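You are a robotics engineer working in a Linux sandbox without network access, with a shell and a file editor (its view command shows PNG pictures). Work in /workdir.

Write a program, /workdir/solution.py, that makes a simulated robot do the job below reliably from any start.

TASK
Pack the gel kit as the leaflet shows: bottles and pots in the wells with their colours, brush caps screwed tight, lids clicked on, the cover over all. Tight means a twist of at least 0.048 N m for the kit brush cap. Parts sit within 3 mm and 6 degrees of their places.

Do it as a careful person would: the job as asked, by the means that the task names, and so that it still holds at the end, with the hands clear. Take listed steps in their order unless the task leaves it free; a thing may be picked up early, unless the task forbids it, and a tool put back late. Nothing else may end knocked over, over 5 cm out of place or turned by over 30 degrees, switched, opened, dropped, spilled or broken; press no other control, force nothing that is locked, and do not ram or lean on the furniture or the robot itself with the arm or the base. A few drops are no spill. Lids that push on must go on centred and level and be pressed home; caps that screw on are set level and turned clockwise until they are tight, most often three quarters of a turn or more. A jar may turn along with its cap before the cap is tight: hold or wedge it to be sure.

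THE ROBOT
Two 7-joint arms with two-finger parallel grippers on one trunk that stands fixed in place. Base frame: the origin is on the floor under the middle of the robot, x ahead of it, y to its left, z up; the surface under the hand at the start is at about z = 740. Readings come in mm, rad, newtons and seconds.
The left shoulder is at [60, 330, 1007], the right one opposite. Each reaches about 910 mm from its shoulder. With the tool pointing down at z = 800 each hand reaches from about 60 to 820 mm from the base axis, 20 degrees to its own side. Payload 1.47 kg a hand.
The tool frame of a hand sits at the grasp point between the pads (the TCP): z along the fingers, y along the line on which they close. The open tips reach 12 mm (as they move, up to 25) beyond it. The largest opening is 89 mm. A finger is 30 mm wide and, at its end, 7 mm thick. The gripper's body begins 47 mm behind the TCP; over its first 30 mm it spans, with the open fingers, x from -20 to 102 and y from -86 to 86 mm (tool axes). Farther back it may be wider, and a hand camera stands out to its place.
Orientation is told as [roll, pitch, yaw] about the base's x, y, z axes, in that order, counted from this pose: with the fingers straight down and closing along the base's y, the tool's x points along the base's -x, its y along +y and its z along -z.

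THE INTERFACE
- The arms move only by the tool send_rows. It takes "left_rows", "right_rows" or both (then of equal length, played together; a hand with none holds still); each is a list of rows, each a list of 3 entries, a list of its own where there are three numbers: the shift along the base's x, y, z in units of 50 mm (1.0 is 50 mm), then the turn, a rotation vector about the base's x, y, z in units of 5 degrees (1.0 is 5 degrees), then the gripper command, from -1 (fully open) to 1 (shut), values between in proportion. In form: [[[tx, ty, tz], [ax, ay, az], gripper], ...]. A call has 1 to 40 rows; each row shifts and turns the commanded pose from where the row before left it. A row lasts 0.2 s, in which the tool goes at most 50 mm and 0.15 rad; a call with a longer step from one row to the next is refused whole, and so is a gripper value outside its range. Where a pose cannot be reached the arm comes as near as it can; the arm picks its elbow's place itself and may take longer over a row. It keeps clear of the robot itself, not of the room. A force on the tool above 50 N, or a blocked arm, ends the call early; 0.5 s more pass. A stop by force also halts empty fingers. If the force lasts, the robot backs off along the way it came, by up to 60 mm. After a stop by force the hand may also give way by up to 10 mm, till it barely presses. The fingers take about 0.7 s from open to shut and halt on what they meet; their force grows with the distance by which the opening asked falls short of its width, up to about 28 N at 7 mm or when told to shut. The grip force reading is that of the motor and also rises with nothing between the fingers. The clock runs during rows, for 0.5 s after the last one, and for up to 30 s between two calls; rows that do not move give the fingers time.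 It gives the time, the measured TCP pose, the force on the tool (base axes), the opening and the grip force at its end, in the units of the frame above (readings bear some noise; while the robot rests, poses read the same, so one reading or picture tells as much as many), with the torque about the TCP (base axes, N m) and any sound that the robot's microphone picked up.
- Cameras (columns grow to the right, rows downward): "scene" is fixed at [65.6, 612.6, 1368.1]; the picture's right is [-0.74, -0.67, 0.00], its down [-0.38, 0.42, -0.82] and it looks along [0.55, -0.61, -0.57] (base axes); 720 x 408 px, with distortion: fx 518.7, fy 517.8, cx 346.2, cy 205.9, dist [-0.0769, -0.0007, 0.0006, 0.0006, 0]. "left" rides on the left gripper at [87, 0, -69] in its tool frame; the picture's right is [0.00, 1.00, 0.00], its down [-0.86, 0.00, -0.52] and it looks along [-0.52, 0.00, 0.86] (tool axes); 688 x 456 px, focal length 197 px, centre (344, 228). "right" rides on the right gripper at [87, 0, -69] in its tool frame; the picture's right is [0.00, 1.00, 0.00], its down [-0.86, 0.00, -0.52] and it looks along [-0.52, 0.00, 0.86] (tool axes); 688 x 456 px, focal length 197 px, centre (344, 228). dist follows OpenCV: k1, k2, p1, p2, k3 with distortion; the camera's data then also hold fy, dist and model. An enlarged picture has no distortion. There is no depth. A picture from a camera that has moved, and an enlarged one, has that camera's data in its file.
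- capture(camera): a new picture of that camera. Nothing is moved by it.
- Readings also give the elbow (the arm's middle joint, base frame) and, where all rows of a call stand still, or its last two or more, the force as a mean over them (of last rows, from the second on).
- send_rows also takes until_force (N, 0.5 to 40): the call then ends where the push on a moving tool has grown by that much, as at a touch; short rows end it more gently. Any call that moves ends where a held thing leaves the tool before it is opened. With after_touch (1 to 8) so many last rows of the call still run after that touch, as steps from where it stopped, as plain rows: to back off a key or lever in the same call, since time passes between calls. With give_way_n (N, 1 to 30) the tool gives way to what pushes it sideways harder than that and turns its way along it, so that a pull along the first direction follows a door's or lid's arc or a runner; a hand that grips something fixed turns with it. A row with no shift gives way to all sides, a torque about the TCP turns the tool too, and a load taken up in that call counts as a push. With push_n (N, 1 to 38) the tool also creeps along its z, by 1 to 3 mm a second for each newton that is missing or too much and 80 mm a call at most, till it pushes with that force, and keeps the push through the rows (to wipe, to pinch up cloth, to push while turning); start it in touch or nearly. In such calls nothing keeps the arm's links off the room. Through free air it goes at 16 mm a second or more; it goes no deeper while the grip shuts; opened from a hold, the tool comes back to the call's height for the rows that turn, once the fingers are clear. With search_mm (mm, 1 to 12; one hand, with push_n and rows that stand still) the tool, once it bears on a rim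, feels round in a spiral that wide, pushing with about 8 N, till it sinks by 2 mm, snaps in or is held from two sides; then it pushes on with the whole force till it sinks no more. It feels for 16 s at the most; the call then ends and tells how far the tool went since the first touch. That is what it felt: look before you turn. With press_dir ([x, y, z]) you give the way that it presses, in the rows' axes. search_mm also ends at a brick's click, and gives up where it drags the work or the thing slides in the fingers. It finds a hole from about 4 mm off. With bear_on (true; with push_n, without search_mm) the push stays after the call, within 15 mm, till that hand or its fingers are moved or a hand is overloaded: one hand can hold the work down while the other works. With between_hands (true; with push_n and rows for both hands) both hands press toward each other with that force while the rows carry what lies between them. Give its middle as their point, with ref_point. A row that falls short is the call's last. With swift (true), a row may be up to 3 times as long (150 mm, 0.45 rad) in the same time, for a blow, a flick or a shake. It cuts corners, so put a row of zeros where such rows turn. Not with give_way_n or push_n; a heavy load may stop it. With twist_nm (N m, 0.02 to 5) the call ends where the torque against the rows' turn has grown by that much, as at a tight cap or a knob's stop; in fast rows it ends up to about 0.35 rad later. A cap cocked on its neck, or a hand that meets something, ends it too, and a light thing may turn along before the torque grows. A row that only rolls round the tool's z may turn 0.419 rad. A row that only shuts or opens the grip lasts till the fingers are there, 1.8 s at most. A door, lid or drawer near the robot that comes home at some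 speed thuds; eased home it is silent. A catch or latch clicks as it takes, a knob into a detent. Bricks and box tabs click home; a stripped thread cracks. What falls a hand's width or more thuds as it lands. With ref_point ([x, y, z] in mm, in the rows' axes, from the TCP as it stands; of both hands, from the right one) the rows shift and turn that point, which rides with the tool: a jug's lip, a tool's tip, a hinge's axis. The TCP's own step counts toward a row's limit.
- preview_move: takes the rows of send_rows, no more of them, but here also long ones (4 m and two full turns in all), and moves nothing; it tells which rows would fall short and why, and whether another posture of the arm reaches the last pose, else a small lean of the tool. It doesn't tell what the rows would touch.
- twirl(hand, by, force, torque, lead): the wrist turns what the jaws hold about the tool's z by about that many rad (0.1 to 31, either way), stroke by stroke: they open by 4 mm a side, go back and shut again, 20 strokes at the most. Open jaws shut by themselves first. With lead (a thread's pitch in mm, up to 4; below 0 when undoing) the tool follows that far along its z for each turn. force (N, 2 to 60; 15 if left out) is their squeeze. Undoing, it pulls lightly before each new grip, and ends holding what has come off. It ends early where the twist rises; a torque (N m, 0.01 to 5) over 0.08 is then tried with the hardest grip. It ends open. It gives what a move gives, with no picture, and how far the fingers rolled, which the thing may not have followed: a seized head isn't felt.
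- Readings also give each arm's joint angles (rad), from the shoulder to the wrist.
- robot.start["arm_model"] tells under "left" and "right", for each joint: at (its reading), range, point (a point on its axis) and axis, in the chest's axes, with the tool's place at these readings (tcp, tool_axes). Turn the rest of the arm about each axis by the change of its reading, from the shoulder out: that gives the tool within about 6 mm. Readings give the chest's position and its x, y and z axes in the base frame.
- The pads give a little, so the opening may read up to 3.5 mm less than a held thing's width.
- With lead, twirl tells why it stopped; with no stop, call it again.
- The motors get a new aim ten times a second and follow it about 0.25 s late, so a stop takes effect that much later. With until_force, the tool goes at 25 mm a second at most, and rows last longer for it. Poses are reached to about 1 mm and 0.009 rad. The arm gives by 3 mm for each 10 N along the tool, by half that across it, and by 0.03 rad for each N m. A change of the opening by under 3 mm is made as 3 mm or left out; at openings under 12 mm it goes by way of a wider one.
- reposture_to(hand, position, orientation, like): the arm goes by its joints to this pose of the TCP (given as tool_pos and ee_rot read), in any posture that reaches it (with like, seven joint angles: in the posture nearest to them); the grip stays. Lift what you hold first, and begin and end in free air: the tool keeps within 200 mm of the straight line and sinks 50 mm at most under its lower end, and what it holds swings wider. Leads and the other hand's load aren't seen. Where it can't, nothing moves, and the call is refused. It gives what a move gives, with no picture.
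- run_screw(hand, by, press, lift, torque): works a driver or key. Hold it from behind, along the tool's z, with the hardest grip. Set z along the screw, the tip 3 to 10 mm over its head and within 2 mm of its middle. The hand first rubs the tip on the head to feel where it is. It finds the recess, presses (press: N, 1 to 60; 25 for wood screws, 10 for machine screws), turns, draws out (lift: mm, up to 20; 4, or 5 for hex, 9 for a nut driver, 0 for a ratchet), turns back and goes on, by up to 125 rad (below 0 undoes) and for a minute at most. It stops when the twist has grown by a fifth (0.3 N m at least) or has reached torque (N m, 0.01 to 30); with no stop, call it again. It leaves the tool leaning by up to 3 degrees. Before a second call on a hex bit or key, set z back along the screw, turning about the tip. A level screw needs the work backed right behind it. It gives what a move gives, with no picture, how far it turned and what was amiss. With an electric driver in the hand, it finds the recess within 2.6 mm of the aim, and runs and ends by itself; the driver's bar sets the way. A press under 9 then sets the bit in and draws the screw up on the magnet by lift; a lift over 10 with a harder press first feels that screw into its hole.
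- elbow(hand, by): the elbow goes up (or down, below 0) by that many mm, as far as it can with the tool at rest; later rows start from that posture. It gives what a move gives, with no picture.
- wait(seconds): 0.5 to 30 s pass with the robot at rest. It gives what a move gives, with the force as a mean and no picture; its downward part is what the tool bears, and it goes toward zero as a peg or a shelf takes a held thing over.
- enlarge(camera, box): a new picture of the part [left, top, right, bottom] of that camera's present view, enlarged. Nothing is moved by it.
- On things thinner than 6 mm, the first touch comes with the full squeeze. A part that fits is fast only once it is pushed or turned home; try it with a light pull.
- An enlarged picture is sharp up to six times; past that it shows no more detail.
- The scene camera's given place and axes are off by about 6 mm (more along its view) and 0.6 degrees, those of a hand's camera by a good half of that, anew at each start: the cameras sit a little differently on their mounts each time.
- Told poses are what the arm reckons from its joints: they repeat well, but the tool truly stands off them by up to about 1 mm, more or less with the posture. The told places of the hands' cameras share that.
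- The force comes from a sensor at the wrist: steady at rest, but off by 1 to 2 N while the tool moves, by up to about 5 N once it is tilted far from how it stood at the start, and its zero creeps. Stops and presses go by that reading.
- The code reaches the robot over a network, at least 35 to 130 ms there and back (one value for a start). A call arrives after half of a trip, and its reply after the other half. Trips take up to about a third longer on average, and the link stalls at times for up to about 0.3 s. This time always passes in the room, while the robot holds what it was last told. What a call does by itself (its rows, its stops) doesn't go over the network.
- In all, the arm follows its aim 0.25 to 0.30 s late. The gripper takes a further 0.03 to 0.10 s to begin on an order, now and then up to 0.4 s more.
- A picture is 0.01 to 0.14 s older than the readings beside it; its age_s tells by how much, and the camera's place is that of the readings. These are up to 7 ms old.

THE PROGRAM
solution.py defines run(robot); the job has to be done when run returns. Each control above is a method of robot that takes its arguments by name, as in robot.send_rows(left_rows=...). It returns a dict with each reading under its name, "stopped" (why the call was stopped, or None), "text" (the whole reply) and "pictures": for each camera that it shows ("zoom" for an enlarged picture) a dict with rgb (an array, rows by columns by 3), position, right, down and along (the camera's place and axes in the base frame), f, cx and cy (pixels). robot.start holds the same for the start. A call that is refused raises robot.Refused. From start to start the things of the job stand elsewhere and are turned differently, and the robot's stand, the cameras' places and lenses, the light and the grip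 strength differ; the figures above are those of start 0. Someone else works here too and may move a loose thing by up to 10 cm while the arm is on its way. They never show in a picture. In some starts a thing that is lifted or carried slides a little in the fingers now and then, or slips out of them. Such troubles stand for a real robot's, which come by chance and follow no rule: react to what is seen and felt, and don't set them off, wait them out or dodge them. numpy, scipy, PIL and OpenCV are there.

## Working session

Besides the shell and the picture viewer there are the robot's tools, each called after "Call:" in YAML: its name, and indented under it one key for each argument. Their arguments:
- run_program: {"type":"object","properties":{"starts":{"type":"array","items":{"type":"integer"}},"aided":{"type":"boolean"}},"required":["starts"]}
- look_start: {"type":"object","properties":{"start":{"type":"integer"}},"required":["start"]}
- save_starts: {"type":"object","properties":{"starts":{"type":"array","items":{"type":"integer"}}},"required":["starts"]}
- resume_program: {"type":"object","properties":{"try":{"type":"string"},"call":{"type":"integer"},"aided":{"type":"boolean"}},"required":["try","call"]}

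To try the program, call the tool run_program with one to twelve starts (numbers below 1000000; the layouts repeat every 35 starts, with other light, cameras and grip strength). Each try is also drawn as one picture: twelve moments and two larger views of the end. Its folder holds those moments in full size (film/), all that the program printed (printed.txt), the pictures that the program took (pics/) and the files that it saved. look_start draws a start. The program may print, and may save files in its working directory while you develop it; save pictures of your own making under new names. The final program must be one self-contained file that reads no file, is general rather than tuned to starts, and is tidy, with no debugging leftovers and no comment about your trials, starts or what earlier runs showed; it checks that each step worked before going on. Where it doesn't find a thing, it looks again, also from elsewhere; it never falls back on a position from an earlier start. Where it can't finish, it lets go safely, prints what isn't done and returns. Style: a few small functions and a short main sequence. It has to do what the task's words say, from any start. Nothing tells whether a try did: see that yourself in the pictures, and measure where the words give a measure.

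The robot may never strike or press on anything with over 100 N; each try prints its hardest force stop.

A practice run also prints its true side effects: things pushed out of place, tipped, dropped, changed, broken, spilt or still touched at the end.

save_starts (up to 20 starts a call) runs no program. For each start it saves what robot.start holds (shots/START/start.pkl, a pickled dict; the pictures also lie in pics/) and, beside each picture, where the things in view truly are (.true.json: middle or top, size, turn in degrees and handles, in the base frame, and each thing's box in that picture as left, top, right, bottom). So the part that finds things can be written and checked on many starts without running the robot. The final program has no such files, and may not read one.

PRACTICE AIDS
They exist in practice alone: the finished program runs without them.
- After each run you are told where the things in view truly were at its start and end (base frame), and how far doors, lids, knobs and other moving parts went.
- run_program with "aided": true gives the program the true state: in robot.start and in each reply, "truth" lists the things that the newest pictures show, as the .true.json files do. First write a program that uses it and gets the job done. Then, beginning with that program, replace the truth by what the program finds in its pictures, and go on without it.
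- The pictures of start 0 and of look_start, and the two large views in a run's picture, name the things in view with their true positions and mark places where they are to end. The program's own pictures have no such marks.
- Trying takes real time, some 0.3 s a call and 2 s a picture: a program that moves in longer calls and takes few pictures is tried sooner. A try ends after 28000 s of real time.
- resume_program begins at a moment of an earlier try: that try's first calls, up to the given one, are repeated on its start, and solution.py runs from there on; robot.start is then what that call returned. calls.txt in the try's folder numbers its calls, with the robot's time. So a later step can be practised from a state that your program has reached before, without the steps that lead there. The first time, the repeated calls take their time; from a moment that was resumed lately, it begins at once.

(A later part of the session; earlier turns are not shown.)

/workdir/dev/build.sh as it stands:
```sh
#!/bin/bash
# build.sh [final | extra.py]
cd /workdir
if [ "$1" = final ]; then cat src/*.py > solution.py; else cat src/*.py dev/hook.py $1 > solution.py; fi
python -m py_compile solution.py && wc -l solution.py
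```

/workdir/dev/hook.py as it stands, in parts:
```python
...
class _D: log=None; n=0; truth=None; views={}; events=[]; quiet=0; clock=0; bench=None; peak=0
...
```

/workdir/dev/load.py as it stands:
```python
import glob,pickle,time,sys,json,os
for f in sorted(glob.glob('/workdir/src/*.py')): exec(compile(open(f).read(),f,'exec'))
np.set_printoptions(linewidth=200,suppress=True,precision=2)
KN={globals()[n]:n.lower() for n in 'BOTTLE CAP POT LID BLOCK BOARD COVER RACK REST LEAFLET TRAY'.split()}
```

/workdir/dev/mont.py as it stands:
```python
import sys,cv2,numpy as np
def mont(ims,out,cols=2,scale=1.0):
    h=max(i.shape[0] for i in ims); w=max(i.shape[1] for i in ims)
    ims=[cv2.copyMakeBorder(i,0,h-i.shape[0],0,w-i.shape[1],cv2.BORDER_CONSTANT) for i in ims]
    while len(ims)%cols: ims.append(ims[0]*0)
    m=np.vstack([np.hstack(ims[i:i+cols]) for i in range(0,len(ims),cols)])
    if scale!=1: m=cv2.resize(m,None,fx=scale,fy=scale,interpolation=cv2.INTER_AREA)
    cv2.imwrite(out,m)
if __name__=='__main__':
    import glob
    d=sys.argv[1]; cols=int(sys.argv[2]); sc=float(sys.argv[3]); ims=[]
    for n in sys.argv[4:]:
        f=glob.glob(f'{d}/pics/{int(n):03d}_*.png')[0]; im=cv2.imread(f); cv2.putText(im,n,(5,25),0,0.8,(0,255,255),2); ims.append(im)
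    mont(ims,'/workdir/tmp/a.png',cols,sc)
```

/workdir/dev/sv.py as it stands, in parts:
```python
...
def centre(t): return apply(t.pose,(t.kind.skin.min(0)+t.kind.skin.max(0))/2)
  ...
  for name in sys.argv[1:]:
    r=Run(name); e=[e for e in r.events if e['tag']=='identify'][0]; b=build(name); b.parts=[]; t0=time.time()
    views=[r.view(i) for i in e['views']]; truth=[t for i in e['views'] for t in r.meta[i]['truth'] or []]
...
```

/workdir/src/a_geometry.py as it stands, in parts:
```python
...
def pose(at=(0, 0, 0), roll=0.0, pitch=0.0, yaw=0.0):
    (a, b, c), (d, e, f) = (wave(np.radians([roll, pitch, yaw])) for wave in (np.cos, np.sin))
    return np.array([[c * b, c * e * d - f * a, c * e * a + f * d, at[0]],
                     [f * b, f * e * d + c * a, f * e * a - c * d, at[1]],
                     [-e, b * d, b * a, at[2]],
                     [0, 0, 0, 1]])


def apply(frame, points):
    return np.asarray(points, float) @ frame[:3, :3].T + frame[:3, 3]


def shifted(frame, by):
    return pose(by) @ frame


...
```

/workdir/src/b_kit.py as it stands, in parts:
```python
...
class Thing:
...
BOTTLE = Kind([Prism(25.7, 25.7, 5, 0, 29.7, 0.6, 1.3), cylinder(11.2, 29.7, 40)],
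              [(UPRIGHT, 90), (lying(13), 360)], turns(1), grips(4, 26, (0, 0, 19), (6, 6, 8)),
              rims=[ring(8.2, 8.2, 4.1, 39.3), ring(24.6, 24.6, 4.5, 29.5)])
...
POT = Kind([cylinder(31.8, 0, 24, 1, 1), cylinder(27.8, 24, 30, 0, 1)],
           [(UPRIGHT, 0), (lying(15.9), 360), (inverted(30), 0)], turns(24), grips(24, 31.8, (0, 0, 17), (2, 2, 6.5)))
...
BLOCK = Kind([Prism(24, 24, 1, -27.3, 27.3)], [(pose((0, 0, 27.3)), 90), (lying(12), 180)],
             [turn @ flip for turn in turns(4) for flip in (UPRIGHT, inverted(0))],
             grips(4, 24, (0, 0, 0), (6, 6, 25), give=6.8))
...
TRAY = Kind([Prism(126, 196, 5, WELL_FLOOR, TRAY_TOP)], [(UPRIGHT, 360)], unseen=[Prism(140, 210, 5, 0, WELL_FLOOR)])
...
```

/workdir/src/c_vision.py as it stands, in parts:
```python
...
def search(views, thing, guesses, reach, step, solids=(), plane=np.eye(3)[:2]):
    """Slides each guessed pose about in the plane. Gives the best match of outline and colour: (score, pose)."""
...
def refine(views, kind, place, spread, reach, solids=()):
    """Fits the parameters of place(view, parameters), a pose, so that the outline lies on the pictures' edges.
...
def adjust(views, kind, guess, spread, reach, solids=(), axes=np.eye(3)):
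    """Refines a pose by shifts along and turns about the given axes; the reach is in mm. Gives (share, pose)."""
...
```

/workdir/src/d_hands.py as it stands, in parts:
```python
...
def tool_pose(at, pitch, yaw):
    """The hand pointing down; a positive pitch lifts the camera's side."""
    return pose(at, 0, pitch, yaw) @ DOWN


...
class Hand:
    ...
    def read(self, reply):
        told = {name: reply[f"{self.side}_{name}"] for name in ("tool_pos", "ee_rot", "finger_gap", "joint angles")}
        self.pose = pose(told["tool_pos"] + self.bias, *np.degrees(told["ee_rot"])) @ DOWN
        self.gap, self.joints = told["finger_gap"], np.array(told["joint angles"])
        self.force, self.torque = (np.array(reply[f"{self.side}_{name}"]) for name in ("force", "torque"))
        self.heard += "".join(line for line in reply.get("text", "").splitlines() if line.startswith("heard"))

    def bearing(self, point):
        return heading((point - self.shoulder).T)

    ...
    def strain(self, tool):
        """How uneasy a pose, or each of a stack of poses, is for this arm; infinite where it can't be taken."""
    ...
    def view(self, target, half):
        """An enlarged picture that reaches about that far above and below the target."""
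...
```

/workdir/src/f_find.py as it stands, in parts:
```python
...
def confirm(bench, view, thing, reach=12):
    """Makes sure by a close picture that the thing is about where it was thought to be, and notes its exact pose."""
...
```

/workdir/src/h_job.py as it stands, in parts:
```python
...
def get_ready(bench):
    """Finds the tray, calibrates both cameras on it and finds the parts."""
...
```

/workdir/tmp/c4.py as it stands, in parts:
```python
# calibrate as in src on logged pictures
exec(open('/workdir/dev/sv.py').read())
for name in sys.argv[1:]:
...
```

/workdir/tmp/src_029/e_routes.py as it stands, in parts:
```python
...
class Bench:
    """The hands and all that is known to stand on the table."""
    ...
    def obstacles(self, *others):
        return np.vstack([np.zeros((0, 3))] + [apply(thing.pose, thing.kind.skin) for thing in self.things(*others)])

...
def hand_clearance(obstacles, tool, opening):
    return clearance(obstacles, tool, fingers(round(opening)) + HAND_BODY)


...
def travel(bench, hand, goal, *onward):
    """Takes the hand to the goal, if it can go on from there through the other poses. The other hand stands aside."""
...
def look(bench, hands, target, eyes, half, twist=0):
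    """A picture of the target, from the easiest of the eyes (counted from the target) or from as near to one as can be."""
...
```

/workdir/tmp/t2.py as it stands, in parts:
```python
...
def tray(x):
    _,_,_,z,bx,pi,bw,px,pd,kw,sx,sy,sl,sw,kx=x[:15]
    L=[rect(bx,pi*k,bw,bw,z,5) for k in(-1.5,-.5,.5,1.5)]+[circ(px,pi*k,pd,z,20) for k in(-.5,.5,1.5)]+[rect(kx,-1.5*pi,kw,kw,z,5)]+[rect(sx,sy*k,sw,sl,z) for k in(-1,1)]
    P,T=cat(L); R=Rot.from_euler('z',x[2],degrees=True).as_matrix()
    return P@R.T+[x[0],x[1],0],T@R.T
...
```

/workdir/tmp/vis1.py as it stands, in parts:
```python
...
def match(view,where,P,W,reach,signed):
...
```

```bash
cd /workdir; sed -n 948,962p runs/030_start27/log.txt | cut -c1-220; python dev/tr.py 030_start24 2 1 661 668 670 674 && cp tmp/a.png tmp/b.png; python dev/tr.py 030_start27 2 1 645 
```

```text
deliver ==== left emery board t1052 call 640
plan_for rose board 4.5 left grasp (389.4 34.5 787.0) (0 -0 94) open 16 hold (-0.0 -0.0 30.0) -> left emery board 0.2s
pick 
  #642 t1056 l 12 (390.6 33.5 842.3) (-0.4 0.0 93.6) F (1.1 0.1 0.2) T (-0.010 0.150 0.000) gap 13.6 q (-14 42 -34)
  #643 t1057 l 1 (390.2 33.7 842.2) (-0.4 0.0 93.6) F (1.0 -0.1 0.2) T (0.000 0.140 0.010) gap 16.8 q (-14 42 -34)
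  #644 view l (390.57 34.26 842.10) (-0.4 0.0 93.6) bend 0.66 slack 274
refind board 0.39 moved (1.71 11.65 0.00) (0.0 -0.0 -1.0) 0.1s
confirm rose board (391.1 46.1 757.0) y2.9 t90.0 | truth mini emery board err (0.1 11.1 0.0) yaw -87.0 tilt 0
  #645 t1058 l 1 (390.4 45.7 841.2) (0.3 0.0 93.1) F (1.0 0.2 0.1) T (-0.030 0.150 0.000) gap 16.8 q (-11 42 -38)
  #646 t1062 l 14 u (390.3 46.2 787.2) (0.3 -0.1 93.1) F (1.0 0.0 0.1) T (0.010 0.130 0.010) gap 16.8 q (-25 36 -28)
  #647 t1063 l 1 (390.2 46.1 787.2) (0.3 -0.1 93.1) F (0.8 0.0 0.0) T (0.000 0.120 0.010) gap 3.1 q (-25 36 -28)
  #648 t1064 l 2 (390.3 45.6 841.9) (0.3 -0.1 93.1) F (0.9 0.0 0.0) T (0.010 0.130 0.010) gap 0.0 q (-11 42 -38) stopped in row 2 (left hand): the held thing left the tool; the commanded pose is now the measured one
!! pick: the part slipped out of the fingers
set_down 
!! deliver: the part slipped out of the fingersTraceback (most recent call last):
  File "/workdir/dev/tr.py", line 21, in <module>
    v=r.view(i); im=canvas(v); last={}
  File "/workdir/dev/tr.py", line 10, in view
    m=s.meta[i]; p=json.load(open(s.files[i][:-3]+'json')); p['rgb']=cv2.imread(s.files[i])[:,:,::-1]
      ~~~~~~^^^
KeyError: 645
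```

View /workdir/tmp/b.png

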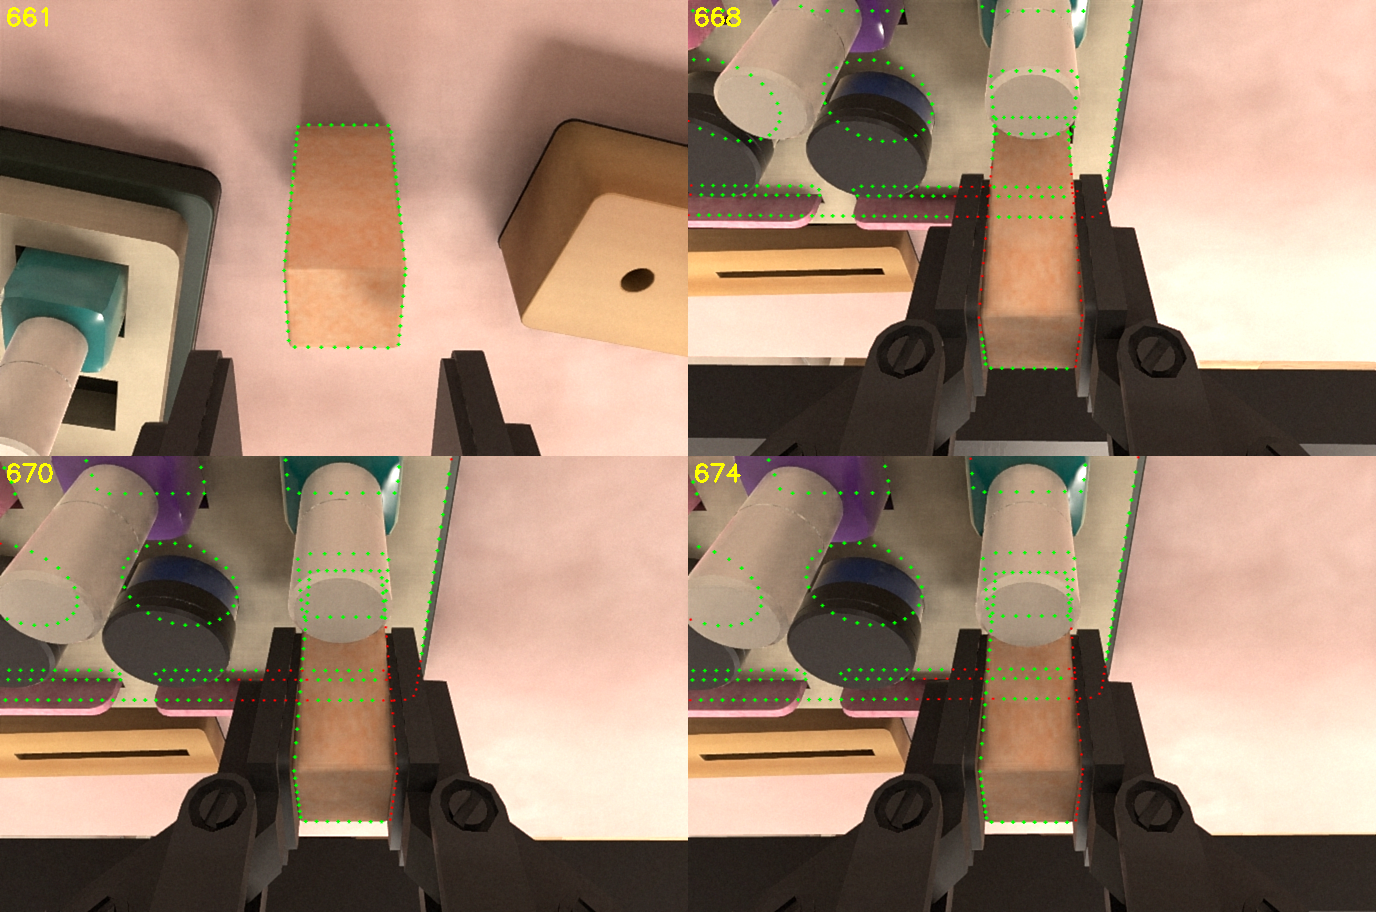

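```bash
cd /workdir; cat > dev/ce.py <<'E'
# confirm errors in the camera's horizontal frame
import glob,re,sys,numpy as np
ALL={}
for f in sorted(sum((glob.glob('runs/'+a+'/log.txt') for a in sys.argv[1:]),[])):
    L=open(f).read().split('\n'); R={'l':[],'r':[]}
    for l in L:
        m=re.match(r'  #(\d+) view ([lr]) \(([-\d. ]+)\) \(([-\d. ]+)\)',l)
        if m: side=m[2]; yaw=np.radians(float(m[4].split()[2])); z=float(m[3].split()[2])
        m=re.match(r'confirm (\w+) (\w+) .*truth.* err \(([-\d. ]+)\)',l)
        if m and z<880 and m[2] in('bottle','pot','block','lid','board','cap'):
            e=np.array(m[3].split(),float); a=e[0]*np.cos(yaw)+e[1]*np.sin(yaw); b=-e[0]*np.sin(yaw)+e[1]*np.cos(yaw)
            R[side].append('%s%.1f'%(m[2][:2],a)); ALL.setdefault(m[2],[]).append((a,b))
    print(f.split('/')[1],*[l.split('white')[0][9:] for l in L if l.startswith('calibrate')])
    for s in 'lr': print('   ',s,*R[s][:18])
for k,v in ALL.items(): print(k,len(v),np.mean(v,0).round(2),np.std(v,0).round(2))
E
python dev/ce.py '030_*'
```

```text
030_start20  left (-2.2 -2.5 1.7) (0.05 -0.13 0.00)   right (-1.6 2.2 -0.1) (-0.18 -0.39 -0.07) 
    l bo-0.0 bo2.0 bo0.4 bo-0.0 bo-0.6 bo-0.5 bo1.0 bo-0.2 ca-0.7 ca1.6 po-0.5 po-1.2 po-1.1 po-1.6 li0.1 bo0.2 bo1.3 bo-0.4
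    r ca-1.6 ca-0.4 po-1.0 po-2.0
030_start23  left (2.2 -3.5 -10.4) (0.01 0.12 0.08)   right (-3.9 -0.7 -2.3) (-0.29 -0.02 0.03) 
    l bo-0.4 bo-0.3 bo0.5 bo-1.3 bo-0.5 bo-0.7 bo-0.5 bo-0.8 bo-0.8 bo0.3 bo-0.3 bo-0.5 bo-1.0 ca0.8 ca-1.6 ca-1.0 ca0.9 po-1.5
    r bo0.3 ca0.3 ca-0.1 ca-0.1 ca0.2 ca0.9 po-0.3 po-1.6 po-0.2 po-1.1 bl0.9 bl-0.9
030_start24  left (-0.3 0.2 2.6) (0.08 0.04 0.00)   right (0.5 -0.3 -2.0) (-0.05 -0.44 -0.08) 
    l bo0.3 bo0.3 bo0.1 bo-1.2 bo0.6 bo1.1 bo0.4 ca0.9 bo-0.0 bo0.8 bo0.5 bo0.4 bl-1.3
    r bo3.4 bo2.1 bo1.4 ca3.6 ca3.1 ca1.5 ca2.4 ca1.6 po2.7 po1.9 po2.8 po2.8 po2.6 po2.8 li3.1 bl3.5 bl3.7 bl2.7
030_start25  left (-1.5 -0.6 -2.2) (-0.12 -0.02 -0.03)   right (-3.3 2.2 -4.4) (0.16 -0.33 -0.05) 
    l bo0.2 bo0.1 bo-0.2 bo0.7 bo0.9 bo-0.3 li0.5 bo0.3 bo1.4 bo0.2 bo1.3
    r bo-0.9 bo-0.4 ca-1.0 ca-0.3 ca-0.4 ca-0.8 ca-0.4 ca-0.7 po-1.3 po-1.5 po-1.5 po-1.4 po-1.1 po-0.9 bl-1.3 bl-1.0
030_start26  left (-2.9 1.6 -0.4) (-0.10 0.03 0.05)   right (2.8 -0.5 -1.0) (0.15 -0.05 0.05) 
    l bo1.4 bo-0.4 bo0.6 bo2.8 bo2.4 bo2.1 bo1.8 bo1.2 bo1.2 ca2.9 li2.4
    r ca0.5 ca0.2 ca0.1 ca0.6 ca0.1 po0.8 po0.3 po0.6 po-0.0 po1.0 po0.3 li1.0 li0.8
030_start27  left (0.2 1.0 -5.9) (-0.07 0.12 0.04)   right (-1.9 0.2 5.1) (-0.02 0.00 0.05) 
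    l bo-0.1 bo0.9 bo0.5 bo-0.2 bo0.7 bo0.2 bo-0.7 bo-0.1 bo-0.5 ca1.6 bo11.1 bo-0.4 bo1.1 bo-0.5 bo0.5
    r ca0.4 ca0.7 ca-0.4 po1.2 po0.9 po0.9 po0.3 po1.0 po0.6 po0.6 li0.9 bl1.1 bl1.6
bottle 58 [ 0.32 -0.25] [1.01 0.78]
cap 35 [0.44 0.2 ] [1.24 0.9 ]
pot 37 [0.08 0.18] [1.44 0.76]
lid 8 [ 0.99 -0.49] [1.15 0.48]
board 21 [ 0.74 -0.46] [2.42 0.44]
block 14 [ 0.58 -0.21] [1.68 0.96]
```

```bash
cd /workdir; cat > tmp/x30.py <<'E'
def _main(robot):
    bench=Bench(robot); get_ready(bench)
    for hand in bench.hands:
        for twist in (-90,0,90):
            eye=apply(pose(yaw=hand.bearing(bench.tray.middle)+twist),(125,0,195))
            v=look(bench,[hand],bench.tray.middle,[eye],100,twist); _D.events.append(dict(tag='slant',views=[v.id],side=hand.side))
        parts=sorted([p for p in bench.parts if p.kind in(BOTTLE,POT,BLOCK)],key=lambda p:norm(p.middle-hand.shoulder))[:4]
        for k,p in enumerate(parts):
            try:
                tool=tool_pose(p.middle+[0,0,90],0,hand.bearing(p.middle)+180+(0,45,-45,0)[k])
                if hand.strain(tool)==np.inf or hand_clearance(bench.obstacles(),tool,89)<3: continue
                travel(bench,hand,tool); confirm(bench,hand.view(p.middle,p.kind.size+22),p)
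            except Setback as e: pass
E
dev/build.sh tmp/x30.py
```

```text
1748 solution.py
```

Call:
run_program:
  starts: [24,26,25,28,29,30]
  aided: true

```text
start 24: the program ran to its end; ended at 179 s after 112 calls; force stops 0; side effects: none; picture: runs/031_start24/film.png
truly, at the start (base frame, mm): red kit bottle middle [718.0, 9.0, 760.0], turned 175.0 degrees; pink kit bottle middle [369.0, 1.0, 760.0], turned 113.0 degrees; purple kit bottle middle [702.0, 81.0, 760.0], turned 96.0 degrees; teal kit bottle middle [444.0, 299.0, 760.0], turned 152.0 degrees; gold glitter pot middle [802.0, -255.0, 755.0], turned 162.0 degrees; silver glitter pot middle [594.0, -165.0, 755.0], turned -61.0 degrees; blue glitter pot middle [411.0, -226.0, 755.0], turned 131.0 degrees; buffing block middle [660.0, -135.0, 768.0], turned -166.0 degrees; mini emery board middle [455.0, 145.0, 757.0], turned -87.0 degrees; mini emery board middle [461.0, 42.0, 757.0], turned -87.0 degrees; clear kit cover middle [587.0, 249.0, 786.0], turned 95.0 degrees; kit brush cap middle [409.0, -96.0, 749.0], turned -128.0 degrees; kit brush cap middle [543.0, -323.0, 749.0], turned -146.0 degrees; kit brush cap middle [485.0, -160.0, 749.0], turned -145.0 degrees; kit brush cap middle [724.0, -79.0, 749.0], turned -107.0 degrees; pot lid middle [527.0, -252.0, 745.0], turned -143.0 degrees
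truly, at the end (base frame, mm): red kit bottle middle [718.0, 9.0, 760.0], turned 175.0 degrees; pink kit bottle middle [369.0, 1.0, 760.0], turned 113.0 degrees; purple kit bottle middle [702.0, 81.0, 760.0], turned 96.0 degrees; teal kit bottle middle [444.0, 299.0, 760.0], turned 152.0 degrees; gold glitter pot middle [802.0, -255.0, 755.0], turned 162.0 degrees; silver glitter pot middle [594.0, -165.0, 755.0], turned -61.0 degrees; blue glitter pot middle [411.0, -226.0, 755.0], turned 131.0 degrees; buffing block middle [660.0, -135.0, 768.0], turned -166.0 degrees; mini emery board middle [455.0, 145.0, 757.0], turned -87.0 degrees; mini emery board middle [461.0, 42.0, 757.0], turned -87.0 degrees; clear kit cover middle [587.0, 249.0, 786.0], turned 95.0 degrees; kit brush cap middle [409.0, -96.0, 749.0], turned -128.0 degrees; kit brush cap middle [543.0, -323.0, 749.0], turned -146.0 degrees; kit brush cap middle [485.0, -160.0, 749.0], turned -145.0 degrees; kit brush cap middle [724.0, -79.0, 749.0], turned -107.0 degrees; pot lid middle [527.0, -252.0, 745.0], turned -143.0 degrees
clock 179 wall 156 cpu 17 calls 112

start 26: the program ran to its end; ended at 170 s after 111 calls; force stops 0; side effects: none; picture: runs/031_start26/film.png
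truly, at the start (base frame, mm): red kit bottle middle [513.0, 374.0, 760.0], turned -177.0 degrees; pink kit bottle middle [710.0, 176.0, 760.0], turned 48.0 degrees; purple kit bottle middle [476.0, 237.0, 760.0], turned -123.0 degrees; teal kit bottle middle [599.0, 209.0, 760.0], turned 36.0 degrees; gold glitter pot middle [457.0, -163.0, 755.0], turned 156.0 degrees; silver glitter pot middle [570.0, -96.0, 755.0], turned 49.0 degrees; blue glitter pot middle [703.0, -23.0, 755.0], turned 116.0 degrees; buffing block middle [559.0, -330.0, 768.0], turned -108.0 degrees; mini emery board middle [438.0, 135.0, 757.0], turned -101.0 degrees; mini emery board middle [419.0, 33.0, 757.0], turned -101.0 degrees; clear kit cover middle [677.0, 398.0, 786.0], turned 173.0 degrees; kit brush cap middle [601.0, -228.0, 749.0], turned 2.0 degrees; kit brush cap middle [714.0, 93.0, 749.0], turned 165.0 degrees; kit brush cap middle [776.0, -254.0, 749.0], turned -104.0 degrees; kit brush cap middle [787.0, -21.0, 748.0], turned 64.0 degrees; pot lid middle [397.0, -66.0, 745.0], turned 12.0 degrees
truly, at the end (base frame, mm): red kit bottle middle [513.0, 374.0, 760.0], turned -177.0 degrees; pink kit bottle middle [710.0, 176.0, 760.0], turned 48.0 degrees; purple kit bottle middle [476.0, 237.0, 760.0], turned -123.0 degrees; teal kit bottle middle [599.0, 209.0, 760.0], turned 36.0 degrees; gold glitter pot middle [457.0, -163.0, 755.0], turned 156.0 degrees; silver glitter pot middle [570.0, -96.0, 755.0], turned 49.0 degrees; blue glitter pot middle [703.0, -23.0, 755.0], turned 116.0 degrees; buffing block middle [559.0, -330.0, 768.0], turned -108.0 degrees; mini emery board middle [438.0, 135.0, 757.0], turned -101.0 degrees; mini emery board middle [419.0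, 33.0, 757.0], turned -101.0 degrees; clear kit cover middle [677.0, 398.0, 786.0], turned 173.0 degrees; kit brush cap middle [601.0, -228.0, 749.0], turned 2.0 degrees; kit brush cap middle [714.0, 93.0, 749.0], turned 165.0 degrees; kit brush cap middle [776.0, -254.0, 749.0], turned -104.0 degrees; kit brush cap middle [787.0, -21.0, 748.0], turned 64.0 degrees; pot lid middle [397.0, -66.0, 745.0], turned 12.0 degrees
clock 170 wall 157 cpu 20 calls 111

start 25: the program ran to its end; ended at 170 s after 111 calls; force stops 0; side effects: none; picture: runs/031_start25/film.png
truly, at the start (base frame, mm): red kit bottle middle [382.0, 359.0, 760.0], turned 61.0 degrees; pink kit bottle middle [477.0, 82.0, 760.0], turned 77.0 degrees; purple kit bottle middle [482.0, -103.0, 760.0], turned -87.0 degrees; teal kit bottle middle [448.0, 479.0, 760.0], turned 104.0 degrees; gold glitter pot middle [381.0, -149.0, 755.0], turned 103.0 degrees; silver glitter pot middle [552.0, -94.0, 755.0], turned 115.0 degrees; blue glitter pot middle [834.0, -266.0, 755.0], turned -158.0 degrees; buffing block middle [420.0, 6.0, 768.0], turned 86.0 degrees; mini emery board middle [421.0, 228.0, 757.0], turned -89.0 degrees; mini emery board middle [423.0, 124.0, 757.0], turned -89.0 degrees; clear kit cover middle [590.0, 311.0, 786.0], turned 100.0 degrees; kit brush cap middle [540.0, -194.0, 749.0], turned -48.0 degrees; kit brush cap middle [762.0, -84.0, 749.0], turned 26.0 degrees; kit brush cap middle [685.0, -74.0, 749.0], turned 61.0 degrees; kit brush cap middle [427.0, -291.0, 748.0], turned -120.0 degrees; pot lid middle [430.0, -88.0, 745.0], turned -108.0 degrees
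truly, at the end (base frame, mm): red kit bottle middle [382.0, 359.0, 760.0], turned 61.0 degrees; pink kit bottle middle [477.0, 82.0, 760.0], turned 77.0 degrees; purple kit bottle middle [482.0, -103.0, 760.0], turned -87.0 degrees; teal kit bottle middle [448.0, 479.0, 760.0], turned 104.0 degrees; gold glitter pot middle [381.0, -149.0, 755.0], turned 103.0 degrees; silver glitter pot middle [552.0, -94.0, 755.0], turned 115.0 degrees; blue glitter pot middle [834.0, -266.0, 755.0], turned -158.0 degrees; buffing block middle [420.0, 6.0, 768.0], turned 86.0 degrees; mini emery board middle [421.0, 228.0, 757.0], turned -89.0 degrees; mini emery board middle [423.0, 124.0, 757.0], turned -89.0 degrees; clear kit cover middle [590.0, 311.0, 786.0], turned 100.0 degrees; kit brush cap middle [540.0, -194.0, 749.0], turned -48.0 degrees; kit brush cap middle [762.0, -84.0, 749.0], turned 26.0 degrees; kit brush cap middle [685.0, -74.0, 749.0], turned 61.0 degrees; kit brush cap middle [427.0, -291.0, 748.0], turned -120.0 degrees; pot lid middle [430.0, -88.0, 745.0], turned -108.0 degrees
clock 170 wall 152 cpu 18 calls 111

start 28: the program ran to its end; ended at 181 s after 113 calls; force stops 0; side effects: none; picture: runs/031_start28/film.png
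truly, at the start (base frame, mm): red kit bottle middle [543.0, 240.0, 760.0], turned -117.0 degrees; pink kit bottle middle [523.0, 9.0, 760.0], turned 66.0 degrees; purple kit bottle middle [463.0, 223.0, 760.0], turned -136.0 degrees; teal kit bottle middle [704.0, 488.0, 760.0], turned 158.0 degrees; gold glitter pot middle [630.0, -274.0, 755.0], turned 172.0 degrees; silver glitter pot middle [431.0, -77.0, 755.0], turned -39.0 degrees; blue glitter pot middle [856.0, -192.0, 755.0], turned -121.0 degrees; buffing block middle [776.0, -76.0, 768.0], turned -104.0 degrees; mini emery board middle [465.0, 132.0, 757.0], turned -90.0 degrees; mini emery board middle [465.0, 28.0, 757.0], turned -90.0 degrees; clear kit cover middle [649.0, 324.0, 786.0], turned -90.0 degrees; kit brush cap middle [804.0, 27.0, 749.0], turned 11.0 degrees; kit brush cap middle [541.0, -168.0, 749.0], turned -152.0 degrees; kit brush cap middle [434.0, -279.0, 749.0], turned 145.0 degrees; kit brush cap middle [721.0, -105.0, 749.0], turned -99.0 degrees; pot lid middle [409.0, -16.0, 745.0], turned -163.0 degrees
truly, at the end (base frame, mm): red kit bottle middle [543.0, 240.0, 760.0], turned -117.0 degrees; pink kit bottle middle [523.0, 9.0, 760.0], turned 66.0 degrees; purple kit bottle middle [463.0, 223.0, 760.0], turned -136.0 degrees; gold glitter pot middle [630.0, -274.0, 755.0], turned 172.0 degrees; silver glitter pot middle [431.0, -77.0, 755.0], turned -39.0 degrees; blue glitter pot middle [856.0, -192.0, 755.0], turned -121.0 degrees; buffing block middle [776.0, -76.0, 768.0], turned -104.0 degrees; mini emery board middle [465.0, 132.0, 757.0], turned -90.0 degrees; mini emery board middle [465.0, 28.0, 757.0], turned -90.0 degrees; clear kit cover middle [649.0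, 324.0, 786.0], turned -90.0 degrees; kit brush cap middle [804.0, 27.0, 749.0], turned 11.0 degrees; kit brush cap middle [541.0, -168.0, 749.0], turned -152.0 degrees; kit brush cap middle [434.0, -279.0, 749.0], turned 145.0 degrees; kit brush cap middle [721.0, -105.0, 749.0], turned -99.0 degrees; pot lid middle [409.0, -16.0, 745.0], turned -163.0 degrees; pot lid middle [760.0, 103.0, 745.0], turned 127.0 degrees
clock 181 wall 164 cpu 19 calls 113

start 29: the program ran to its end; ended at 175 s after 113 calls; force stops 0; side effects: none; picture: runs/031_start29/film.png
truly, at the start (base frame, mm): red kit bottle middle [468.0, 113.0, 760.0], turned 25.0 degrees; pink kit bottle middle [435.0, 298.0, 760.0], turned -72.0 degrees; purple kit bottle middle [712.0, 131.0, 760.0], turned 53.0 degrees; teal kit bottle middle [633.0, 111.0, 760.0], turned 82.0 degrees; gold glitter pot middle [782.0, 28.0, 755.0], turned -45.0 degrees; silver glitter pot middle [434.0, -189.0, 755.0], turned -71.0 degrees; blue glitter pot middle [527.0, -196.0, 755.0], turned 46.0 degrees; buffing block middle [533.0, -372.0, 768.0], turned -126.0 degrees; mini emery board middle [485.0, 15.0, 757.0], turned -83.0 degrees; mini emery board middle [498.0, -88.0, 757.0], turned -83.0 degrees; clear kit cover middle [714.0, 293.0, 786.0], turned -78.0 degrees; kit brush cap middle [759.0, -120.0, 749.0], turned 48.0 degrees; kit brush cap middle [562.0, -289.0, 749.0], turned -144.0 degrees; kit brush cap middle [606.0, -227.0, 749.0], turned -178.0 degrees; kit brush cap middle [733.0, -198.0, 749.0], turned -97.0 degrees; pot lid middle [604.0, -354.0, 745.0], turned -135.0 degrees
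truly, at the end (base frame, mm): red kit bottle middle [468.0, 113.0, 760.0], turned 25.0 degrees; pink kit bottle middle [435.0, 298.0, 760.0], turned -72.0 degrees; purple kit bottle middle [712.0, 131.0, 760.0], turned 53.0 degrees; teal kit bottle middle [633.0, 111.0, 760.0], turned 82.0 degrees; gold glitter pot middle [782.0, 28.0, 755.0], turned -45.0 degrees; silver glitter pot middle [434.0, -189.0, 755.0], turned -71.0 degrees; blue glitter pot middle [527.0, -196.0, 755.0], turned 46.0 degrees; buffing block middle [533.0, -372.0, 768.0], turned -126.0 degrees; mini emery board middle [485.0, 15.0, 757.0], turned -83.0 degrees; mini emery board middle [498.0, -88.0, 757.0], turned -83.0 degrees; clear kit cover middle [714.0, 293.0, 786.0], turned -78.0 degrees; kit brush cap middle [759.0, -120.0, 749.0], turned 48.0 degrees; kit brush cap middle [562.0, -289.0, 749.0], turned -144.0 degrees; kit brush cap middle [606.0, -227.0, 749.0], turned -178.0 degrees; kit brush cap middle [733.0, -198.0, 749.0], turned -97.0 degrees; pot lid middle [604.0, -354.0, 745.0], turned -135.0 degrees
clock 175 wall 161 cpu 18 calls 113

start 30: the program ran to its end; ended at 180 s after 112 calls; force stops 0; side effects: none; picture: runs/031_start30/film.png
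truly, at the start (base frame, mm): red kit bottle middle [424.0, 70.0, 760.0], turned -45.0 degrees; pink kit bottle middle [588.0, 102.0, 760.0], turned 39.0 degrees; purple kit bottle middle [679.0, -12.0, 760.0], turned 131.0 degrees; teal kit bottle middle [399.0, 179.0, 760.0], turned 148.0 degrees; gold glitter pot middle [575.0, -193.0, 755.0], turned -95.0 degrees; silver glitter pot middle [536.0, -243.0, 755.0], turned 92.0 degrees; blue glitter pot middle [337.0, -255.0, 755.0], turned 23.0 degrees; buffing block middle [386.0, -411.0, 768.0], turned 14.0 degrees; mini emery board middle [341.0, 20.0, 757.0], turned -94.0 degrees; mini emery board middle [334.0, -84.0, 757.0], turned -94.0 degrees; clear kit cover middle [602.0, 286.0, 786.0], turned -98.0 degrees; kit brush cap middle [422.0, -55.0, 749.0], turned 143.0 degrees; kit brush cap middle [492.0, -242.0, 749.0], turned 180.0 degrees; kit brush cap middle [422.0, -106.0, 749.0], turned 159.0 degrees; kit brush cap middle [679.0, -176.0, 749.0], turned 160.0 degrees; pot lid middle [744.0, -294.0, 745.0], turned 178.0 degrees
truly, at the end (base frame, mm): red kit bottle middle [424.0, 70.0, 760.0], turned -45.0 degrees; pink kit bottle middle [588.0, 102.0, 760.0], turned 39.0 degrees; purple kit bottle middle [679.0, -12.0, 760.0], turned 131.0 degrees; teal kit bottle middle [399.0, 179.0, 760.0], turned 148.0 degrees; gold glitter pot middle [575.0, -193.0, 755.0], turned -95.0 degrees; silver glitter pot middle [536.0, -243.0, 755.0], turned 92.0 degrees; blue glitter pot middle [337.0, -255.0, 755.0], turned 23.0 degrees; buffing block middle [386.0, -411.0, 768.0], turned 14.0 degrees; mini emery board middle [341.0, 20.0, 757.0], turned -94.0 degrees; mini emery board middle [334.0, -84.0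, 757.0], turned -94.0 degrees; clear kit cover middle [602.0, 286.0, 786.0], turned -98.0 degrees; kit brush cap middle [422.0, -55.0, 749.0], turned 143.0 degrees; kit brush cap middle [492.0, -242.0, 749.0], turned 180.0 degrees; kit brush cap middle [422.0, -106.0, 749.0], turned 159.0 degrees; kit brush cap middle [679.0, -176.0, 749.0], turned 160.0 degrees; pot lid middle [744.0, -294.0, 745.0], turned 178.0 degrees
clock 180 wall 165 cpu 21 calls 112
```

```bash
cd /workdir; cat > tmp/c5.py <<'E'
exec(open('/workdir/dev/sv.py').read())
def calib(views,tray,pv,zs=.5):
    n=len(views)
    def place(view,values):
        camera=shifted(view.told,values[10:].reshape(n,3)[views.index(view)])@pose(values[4:7],*values[7:10])
        return view.camera@inv(camera)@tray@pose(values[:3],yaw=values[3])
    v,share=refine(views,TRAY,place,(15,15,zs,3,3,3,6,.25,.25,.25)+(pv,)*(3*n),30)
    return pose(v[4:7],*v[7:10]),v,share
S={'vert':lambda a,b:a,'slant':lambda a,b:b,'all':lambda a,b:a+b,'s+mid':lambda a,b:b+a[1:2],'s2+mid':lambda a,b:[b[0],b[2],a[1]]}
E={k:[] for k in S}; Y={k:[] for k in S}
for name in sys.argv[1:]:
    r=Run(name); ids=sorted(r.meta); fi=[e for e in r.events if e['tag']=='identify'][0]; sw=fi['views']; tray=pose(fi['things'][0][2][:3,3])
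    for side in('left','right'):
        def raw(i,m=np.eye(4)):
            old=r.meta[i]['mount']; r.meta[i]['mount']=m; v=r.view(i); r.meta[i]['mount']=old; return v
        a=[raw(i) for i in [i for i in ids if i<min(sw) and r.meta[i]['side']==side][-3:]]
        b=[raw(e['views'][0]) for e in r.events if e['tag']=='slant' and e['side']==side]
        ev=[e for e in r.events if e['tag']=='settle' and len(e['views'])==1 and r.meta[e['views'][0]]['side']==side and e['score']>.1]
        line=''
        for k,f in S.items():
            m,v,sh=calib(f(a,b),tray,.5); es=[]; Y[k].append(v[3])
            for e in ev:
                i=e['views'][0]; t=Thing(NK[e['kind']],'white',e['pose']); tr=min(r.meta[i]['truth'],key=lambda x:norm(centre(t)-x['centre']))
                vw=raw(i,m); t.pose=adjust([vw],t.kind,e['pose'],(3,3,0,0,0,8),3)[1]; d=(centre(t)-tr['centre'])[:2]; u=(centre(t)-vw.eye)[:2]; u/=norm(u)
                es.append((d@u,d@[-u[1],u[0]]))
            E[k]+=es; line+=' | %s %s %s'%(k,np.mean(es,0).round(1),(tray[:2,3]+v[:2]).round(1) if k in('vert','all') else '')
        print(name,side[0],len(ev),line)
for k in S: print(k,np.mean(E[k],0).round(2),np.std(E[k],0).round(2),'yaw %.2f'%np.std(Y[k]))
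E
python tmp/c5.py 031_start24 031_start25 031_start26 031_start28 031_start29 031_start30; grep " view " runs/031_start24/log.txt | sed -n '21,27p'
```

```text
031_start24 l 4  | vert [-0.2 -1. ] [580.4   0.5] | slant [ 0.1 -0.7]  | all [-0.  -0.8] [580.4   0.6] | s+mid [-0.  -0.8]  | s2+mid [-0.1 -0.8] 
031_start24 r 4  | vert [ 2.7 -0.2] [577.8  -1.1] | slant [ 1.7 -0.5]  | all [ 2.1 -0.3] [578.3  -0.9] | s+mid [ 1.9 -0.5]  | s2+mid [ 1.8 -0.6] 
031_start25 l 4  | vert [ 0.  -0.3] [580.   49.7] | slant [-0.7 -0.4]  | all [-0.6 -0.4] [580.6  49.7] | s+mid [-1.  -0.4]  | s2+mid [-1.  -0.4] 
031_start25 r 4  | vert [-0.8  0. ] [580.1  50.9] | slant [-0.5 -0.5]  | all [-0.6 -0.3] [580.1  50.9] | s+mid [-0.6 -0.3]  | s2+mid [-0.6 -0.3] 
031_start26 l 4  | vert [ 1.8 -1. ] [578.9  51.4] | slant [ 1. -1.]  | all [ 1.3 -1. ] [579.3  51.2] | s+mid [ 1.1 -0.9]  | s2+mid [ 1.1 -0.9] 
031_start26 r 4  | vert [ 1.1 -0. ] [579.   49.5] | slant [ 1.  -0.2]  | all [ 1.1 -0.1] [579.   49.5] | s+mid [ 1.1 -0.2]  | s2+mid [ 1.1 -0.2] 
031_start28 l 4  | vert [-0.7  0.6] [630.4  48.6] | slant [-0.7  0.4]  | all [-0.7  0.5] [630.5  48.7] | s+mid [-0.7  0.5]  | s2+mid [-0.8  0.4] 
031_start28 r 4  | vert [-0.2 -0.1] [630.1  50.4] | slant [-0.4 -0.1]  | all [-0.3 -0.2] [630.3  50.4] | s+mid [-0.4 -0.1]  | s2+mid [-0.4 -0.1] 
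031_start29 l 4  | vert [ 0.1 -0.1] [630.2 -50. ] | slant [0.6 0.1]  | all [0.4 0. ] [629.9 -50. ] | s+mid [0.6 0. ]  | s2+mid [ 0.7 -0. ] 
031_start29 r 4  | vert [-0.9  1.1] [630.7 -50.3] | slant [0.2 0.6]  | all [-0.3  0.8] [630.5 -50.6] | s+mid [-0.1  0.8]  | s2+mid [-0.2  0.8] 
031_start30 l 4  | vert [0.2 0.6] [529.3 -50.8] | slant [0.3 0.9]  | all [0.2 0.7] [529.3 -50.8] | s+mid [0.3 0.8]  | s2+mid [0.3 0.7] 
031_start30 r 4  | vert [-0.3  1. ] [530.5 -50.7] | slant [-0.6  0.9]  | all [-0.4  0.9] [530.7 -50.7] | s+mid [-0.5  0.9]  | s2+mid [-0.5  0.8] 
vert [0.25 0.07] [1.23 0.89] yaw 0.26
slant [ 0.16 -0.04] [0.97 0.84] yaw 0.23
all [ 0.18 -0.  ] [1.06 0.84] yaw 0.15
s+mid [ 0.15 -0.01] [1.04 0.84] yaw 0.16
s2+mid [ 0.13 -0.05] [1.05 0.84] yaw 0.16
  #71 view l (558.61 -33.54 883.15) (-0.1 0.1 57.4) bend 0.88 slack 94
  #74 view l (559.45 11.08 884.95) (-0.0 -0.0 147.5) bend 0.86 slack 117
  #77 view l (599.17 30.55 885.07) (-0.1 0.1 237.2) bend 0.88 slack 93
  #80 view l (445.01 299.57 844.96) (0.4 -0.2 175.6) bend 0.65 slack 326
  #83 view l (365.95 -0.36 844.66) (-0.4 -0.0 177.7) bend 0.68 slack 264
  #86 view l (408.09 -227.11 841.77) (0.2 -0.2 77.2) bend 0.89 slack 61
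  #89 view l (700.73 81.25 844.75) (0.0 0.2 158.6) bend 0.93 slack 32
```

```bash
cd /workdir; cat > dev/nu.py <<'E'
# nudges per insertion and tray drift
import glob,re,sys,numpy as np
from collections import defaultdict
for f in sorted(sum((glob.glob('runs/'+a+'/log.txt') for a in sys.argv[1:]),[])):
    L=open(f).read().split('\n'); out=[]; n=0; tr=[]; sh=[]; t0=None
    for l in L+['put ']:
        if l.startswith('calibrate'): t0=np.array(re.search(r'tray \(([-\d. ]+)\)',l)[1].split(),float)[:2]
        if l.startswith('find_leaflet'): lf=np.array(re.search(r'\(([-\d. ]+)\)',l)[1].split(),float)[:2]-t0
        if l.startswith('put ') or l.startswith('plan_for'):
            if n and tr: out.append('%s%s%s'%(name,'' if n==1 else '*%d'%n,'' if np.ptp(tr,0).max()<1 and min(sh)>.6 else '[j%.1f s%.2f]'%(np.ptp(tr,0).max(),min(sh))))
            n=0; tr=[]; sh=[]
        if l.startswith('plan_for'): name=l.split()[2][:3]+l.split()[4][0]
        if l.startswith('adjust tray') and not n: sh.append(float(l.split()[2]))
        if l.startswith('check_tray') and not n: tr.append(np.array(re.search(r'\(([-\d. ]+)\)',l)[1].split(),float)[:2])
        if l.startswith('sink gap'): n+=1
    print(f.split('/')[1],'leaflet',lf.round(),*out[:30])
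E
python dev/nu.py '029_start1*' '029_start2[12]' '030_*'; grep -h "^find_leaflet" runs/01[06]*/log.txt | awk '{print $2}' | tr '\n' ' '
```

```text
029_start18 leaflet [206.  27.] botl botl botl botl capl capl capr capr potl potr potr lidl lidr lidr boal*3 boal blol covl
029_start19 leaflet [225. -26.] botl botl botl botr capr capr capr capr potr*3 potr potr lidr lidr lidr boal boal boar blor covl
029_start21 leaflet [208. -26.] botl botl botl botl capr[j0.3 s0.56] capl capl capr potr potr potr lidr lidr lidr boar boar blor covl
029_start22 leaflet [221.  96.] botl botl botl botl capr*3[j1.2 s0.76] capr[j0.9 s0.60] capr capl*3[j1.2 s0.79] potl potr potr lidr lidr lidr boal*17 boal blor covl
030_start20 leaflet [219. -47.] botl botl botl botl capl capl capr capr potl potr potl lidl lidl lidr boal boal*3 blol covl
030_start23 leaflet [208. -32.] botl botl botl botl capl capr capl capr potr potl[j1.0 s0.69] potr lidl lidr lidr boal*2 boal blor covl[j0.5 s0.57]
030_start24 leaflet [220.  -1.] botr botl botl botl capr capr capr capl potr potr potr lidr lidr lidr boal boal blor*16[j1.2 s0.66] blor covl
030_start25 leaflet [215. -11.] botl botl botr botl capr capr capr capr potr potr potr lidl lidr lidl boal boal blor covl
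030_start26 leaflet [234. -33.] botl botl botl botl capr capr capl capr potr potr potr lidl[j1.0 s0.90] lidr lidr lidr lidr
030_start27 leaflet [211.  -2.] botl botl botl botl capl capr capr capr potr potr potr lidr lidr lidr boal boal blor covl
(831.3 (857.1 (713.3 (698.0 (724.9 (702.4 (720.9 (722.5 (799.8 (799.6 (802.9 (801.9 (801.7 (801.6 (833.7 (799.4 (801.9 (832.4 (801.4 (799.3 (827.6 (890.5 (890.6 (903.9 (890.3 (890.3 (913.1 (890.4 (890.6 (890.7 (890.2 (890.4 (890.7 (905.8 (890.3 (890.2 (905.8 (890.4 (862.5 (863.0 (863.1 (872.9 (874.2 (866.0 (865.9 (862.6 (805.1 (805.8 (818.9 (805.2 (805.2 (813.1 (895.3 (805.3 (805.8 (803.3 (805.2 (810.2 (855.7 (832.5 (825.1 (826.1 (826.8 (824.6 (838.8 (829.3 (827.6 (838.1 (931.8 (932.0 (936.3 (934.3 (935.5 (935.9 (936.3 (907.2 (907.0 (910.9 (906.9 (907.1 (922.4 (908.7 (907.0 (907.0 (906.9 (907.9 (906.7 (908.1 (906.7 (906.5 (908.0 (907.4 
```

```bash
cd /workdir; python dev/tr.py 030_start27 2 1 644 702; grep -n "view" runs/030_start27/log.txt | sed -n '/#69[0-9]/,+3p' | head
```

```text
993:  #690 view r (324.20 -341.06 1076.42) (0.1 9.8 177.7) bend 0.98 slack 315
998:  #694 view l (270.91 42.70 887.20) (0.2 -0.2 108.0) bend 0.75 slack 340
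1000:  #697 view l (420.89 95.86 887.81) (-0.0 0.1 138.1) bend 0.75 slack 273
1014:  #701 view l (391.21 34.02 840.96) (-0.1 0.0 92.0) bend 0.66 slack 272Traceback (most recent call last):
  File "/workdir/dev/tr.py", line 21, in <module>
    v=r.view(i); im=canvas(v); last={}
  File "/workdir/dev/tr.py", line 10, in view
    m=s.meta[i]; p=json.load(open(s.files[i][:-3]+'json')); p['rgb']=cv2.imread(s.files[i])[:,:,::-1]
      ~~~~~~^^^
KeyError: 702
```

```bash
cd /workdir; python dev/tr.py 030_start27 2 1 644 701
```

```text
(no output)
```

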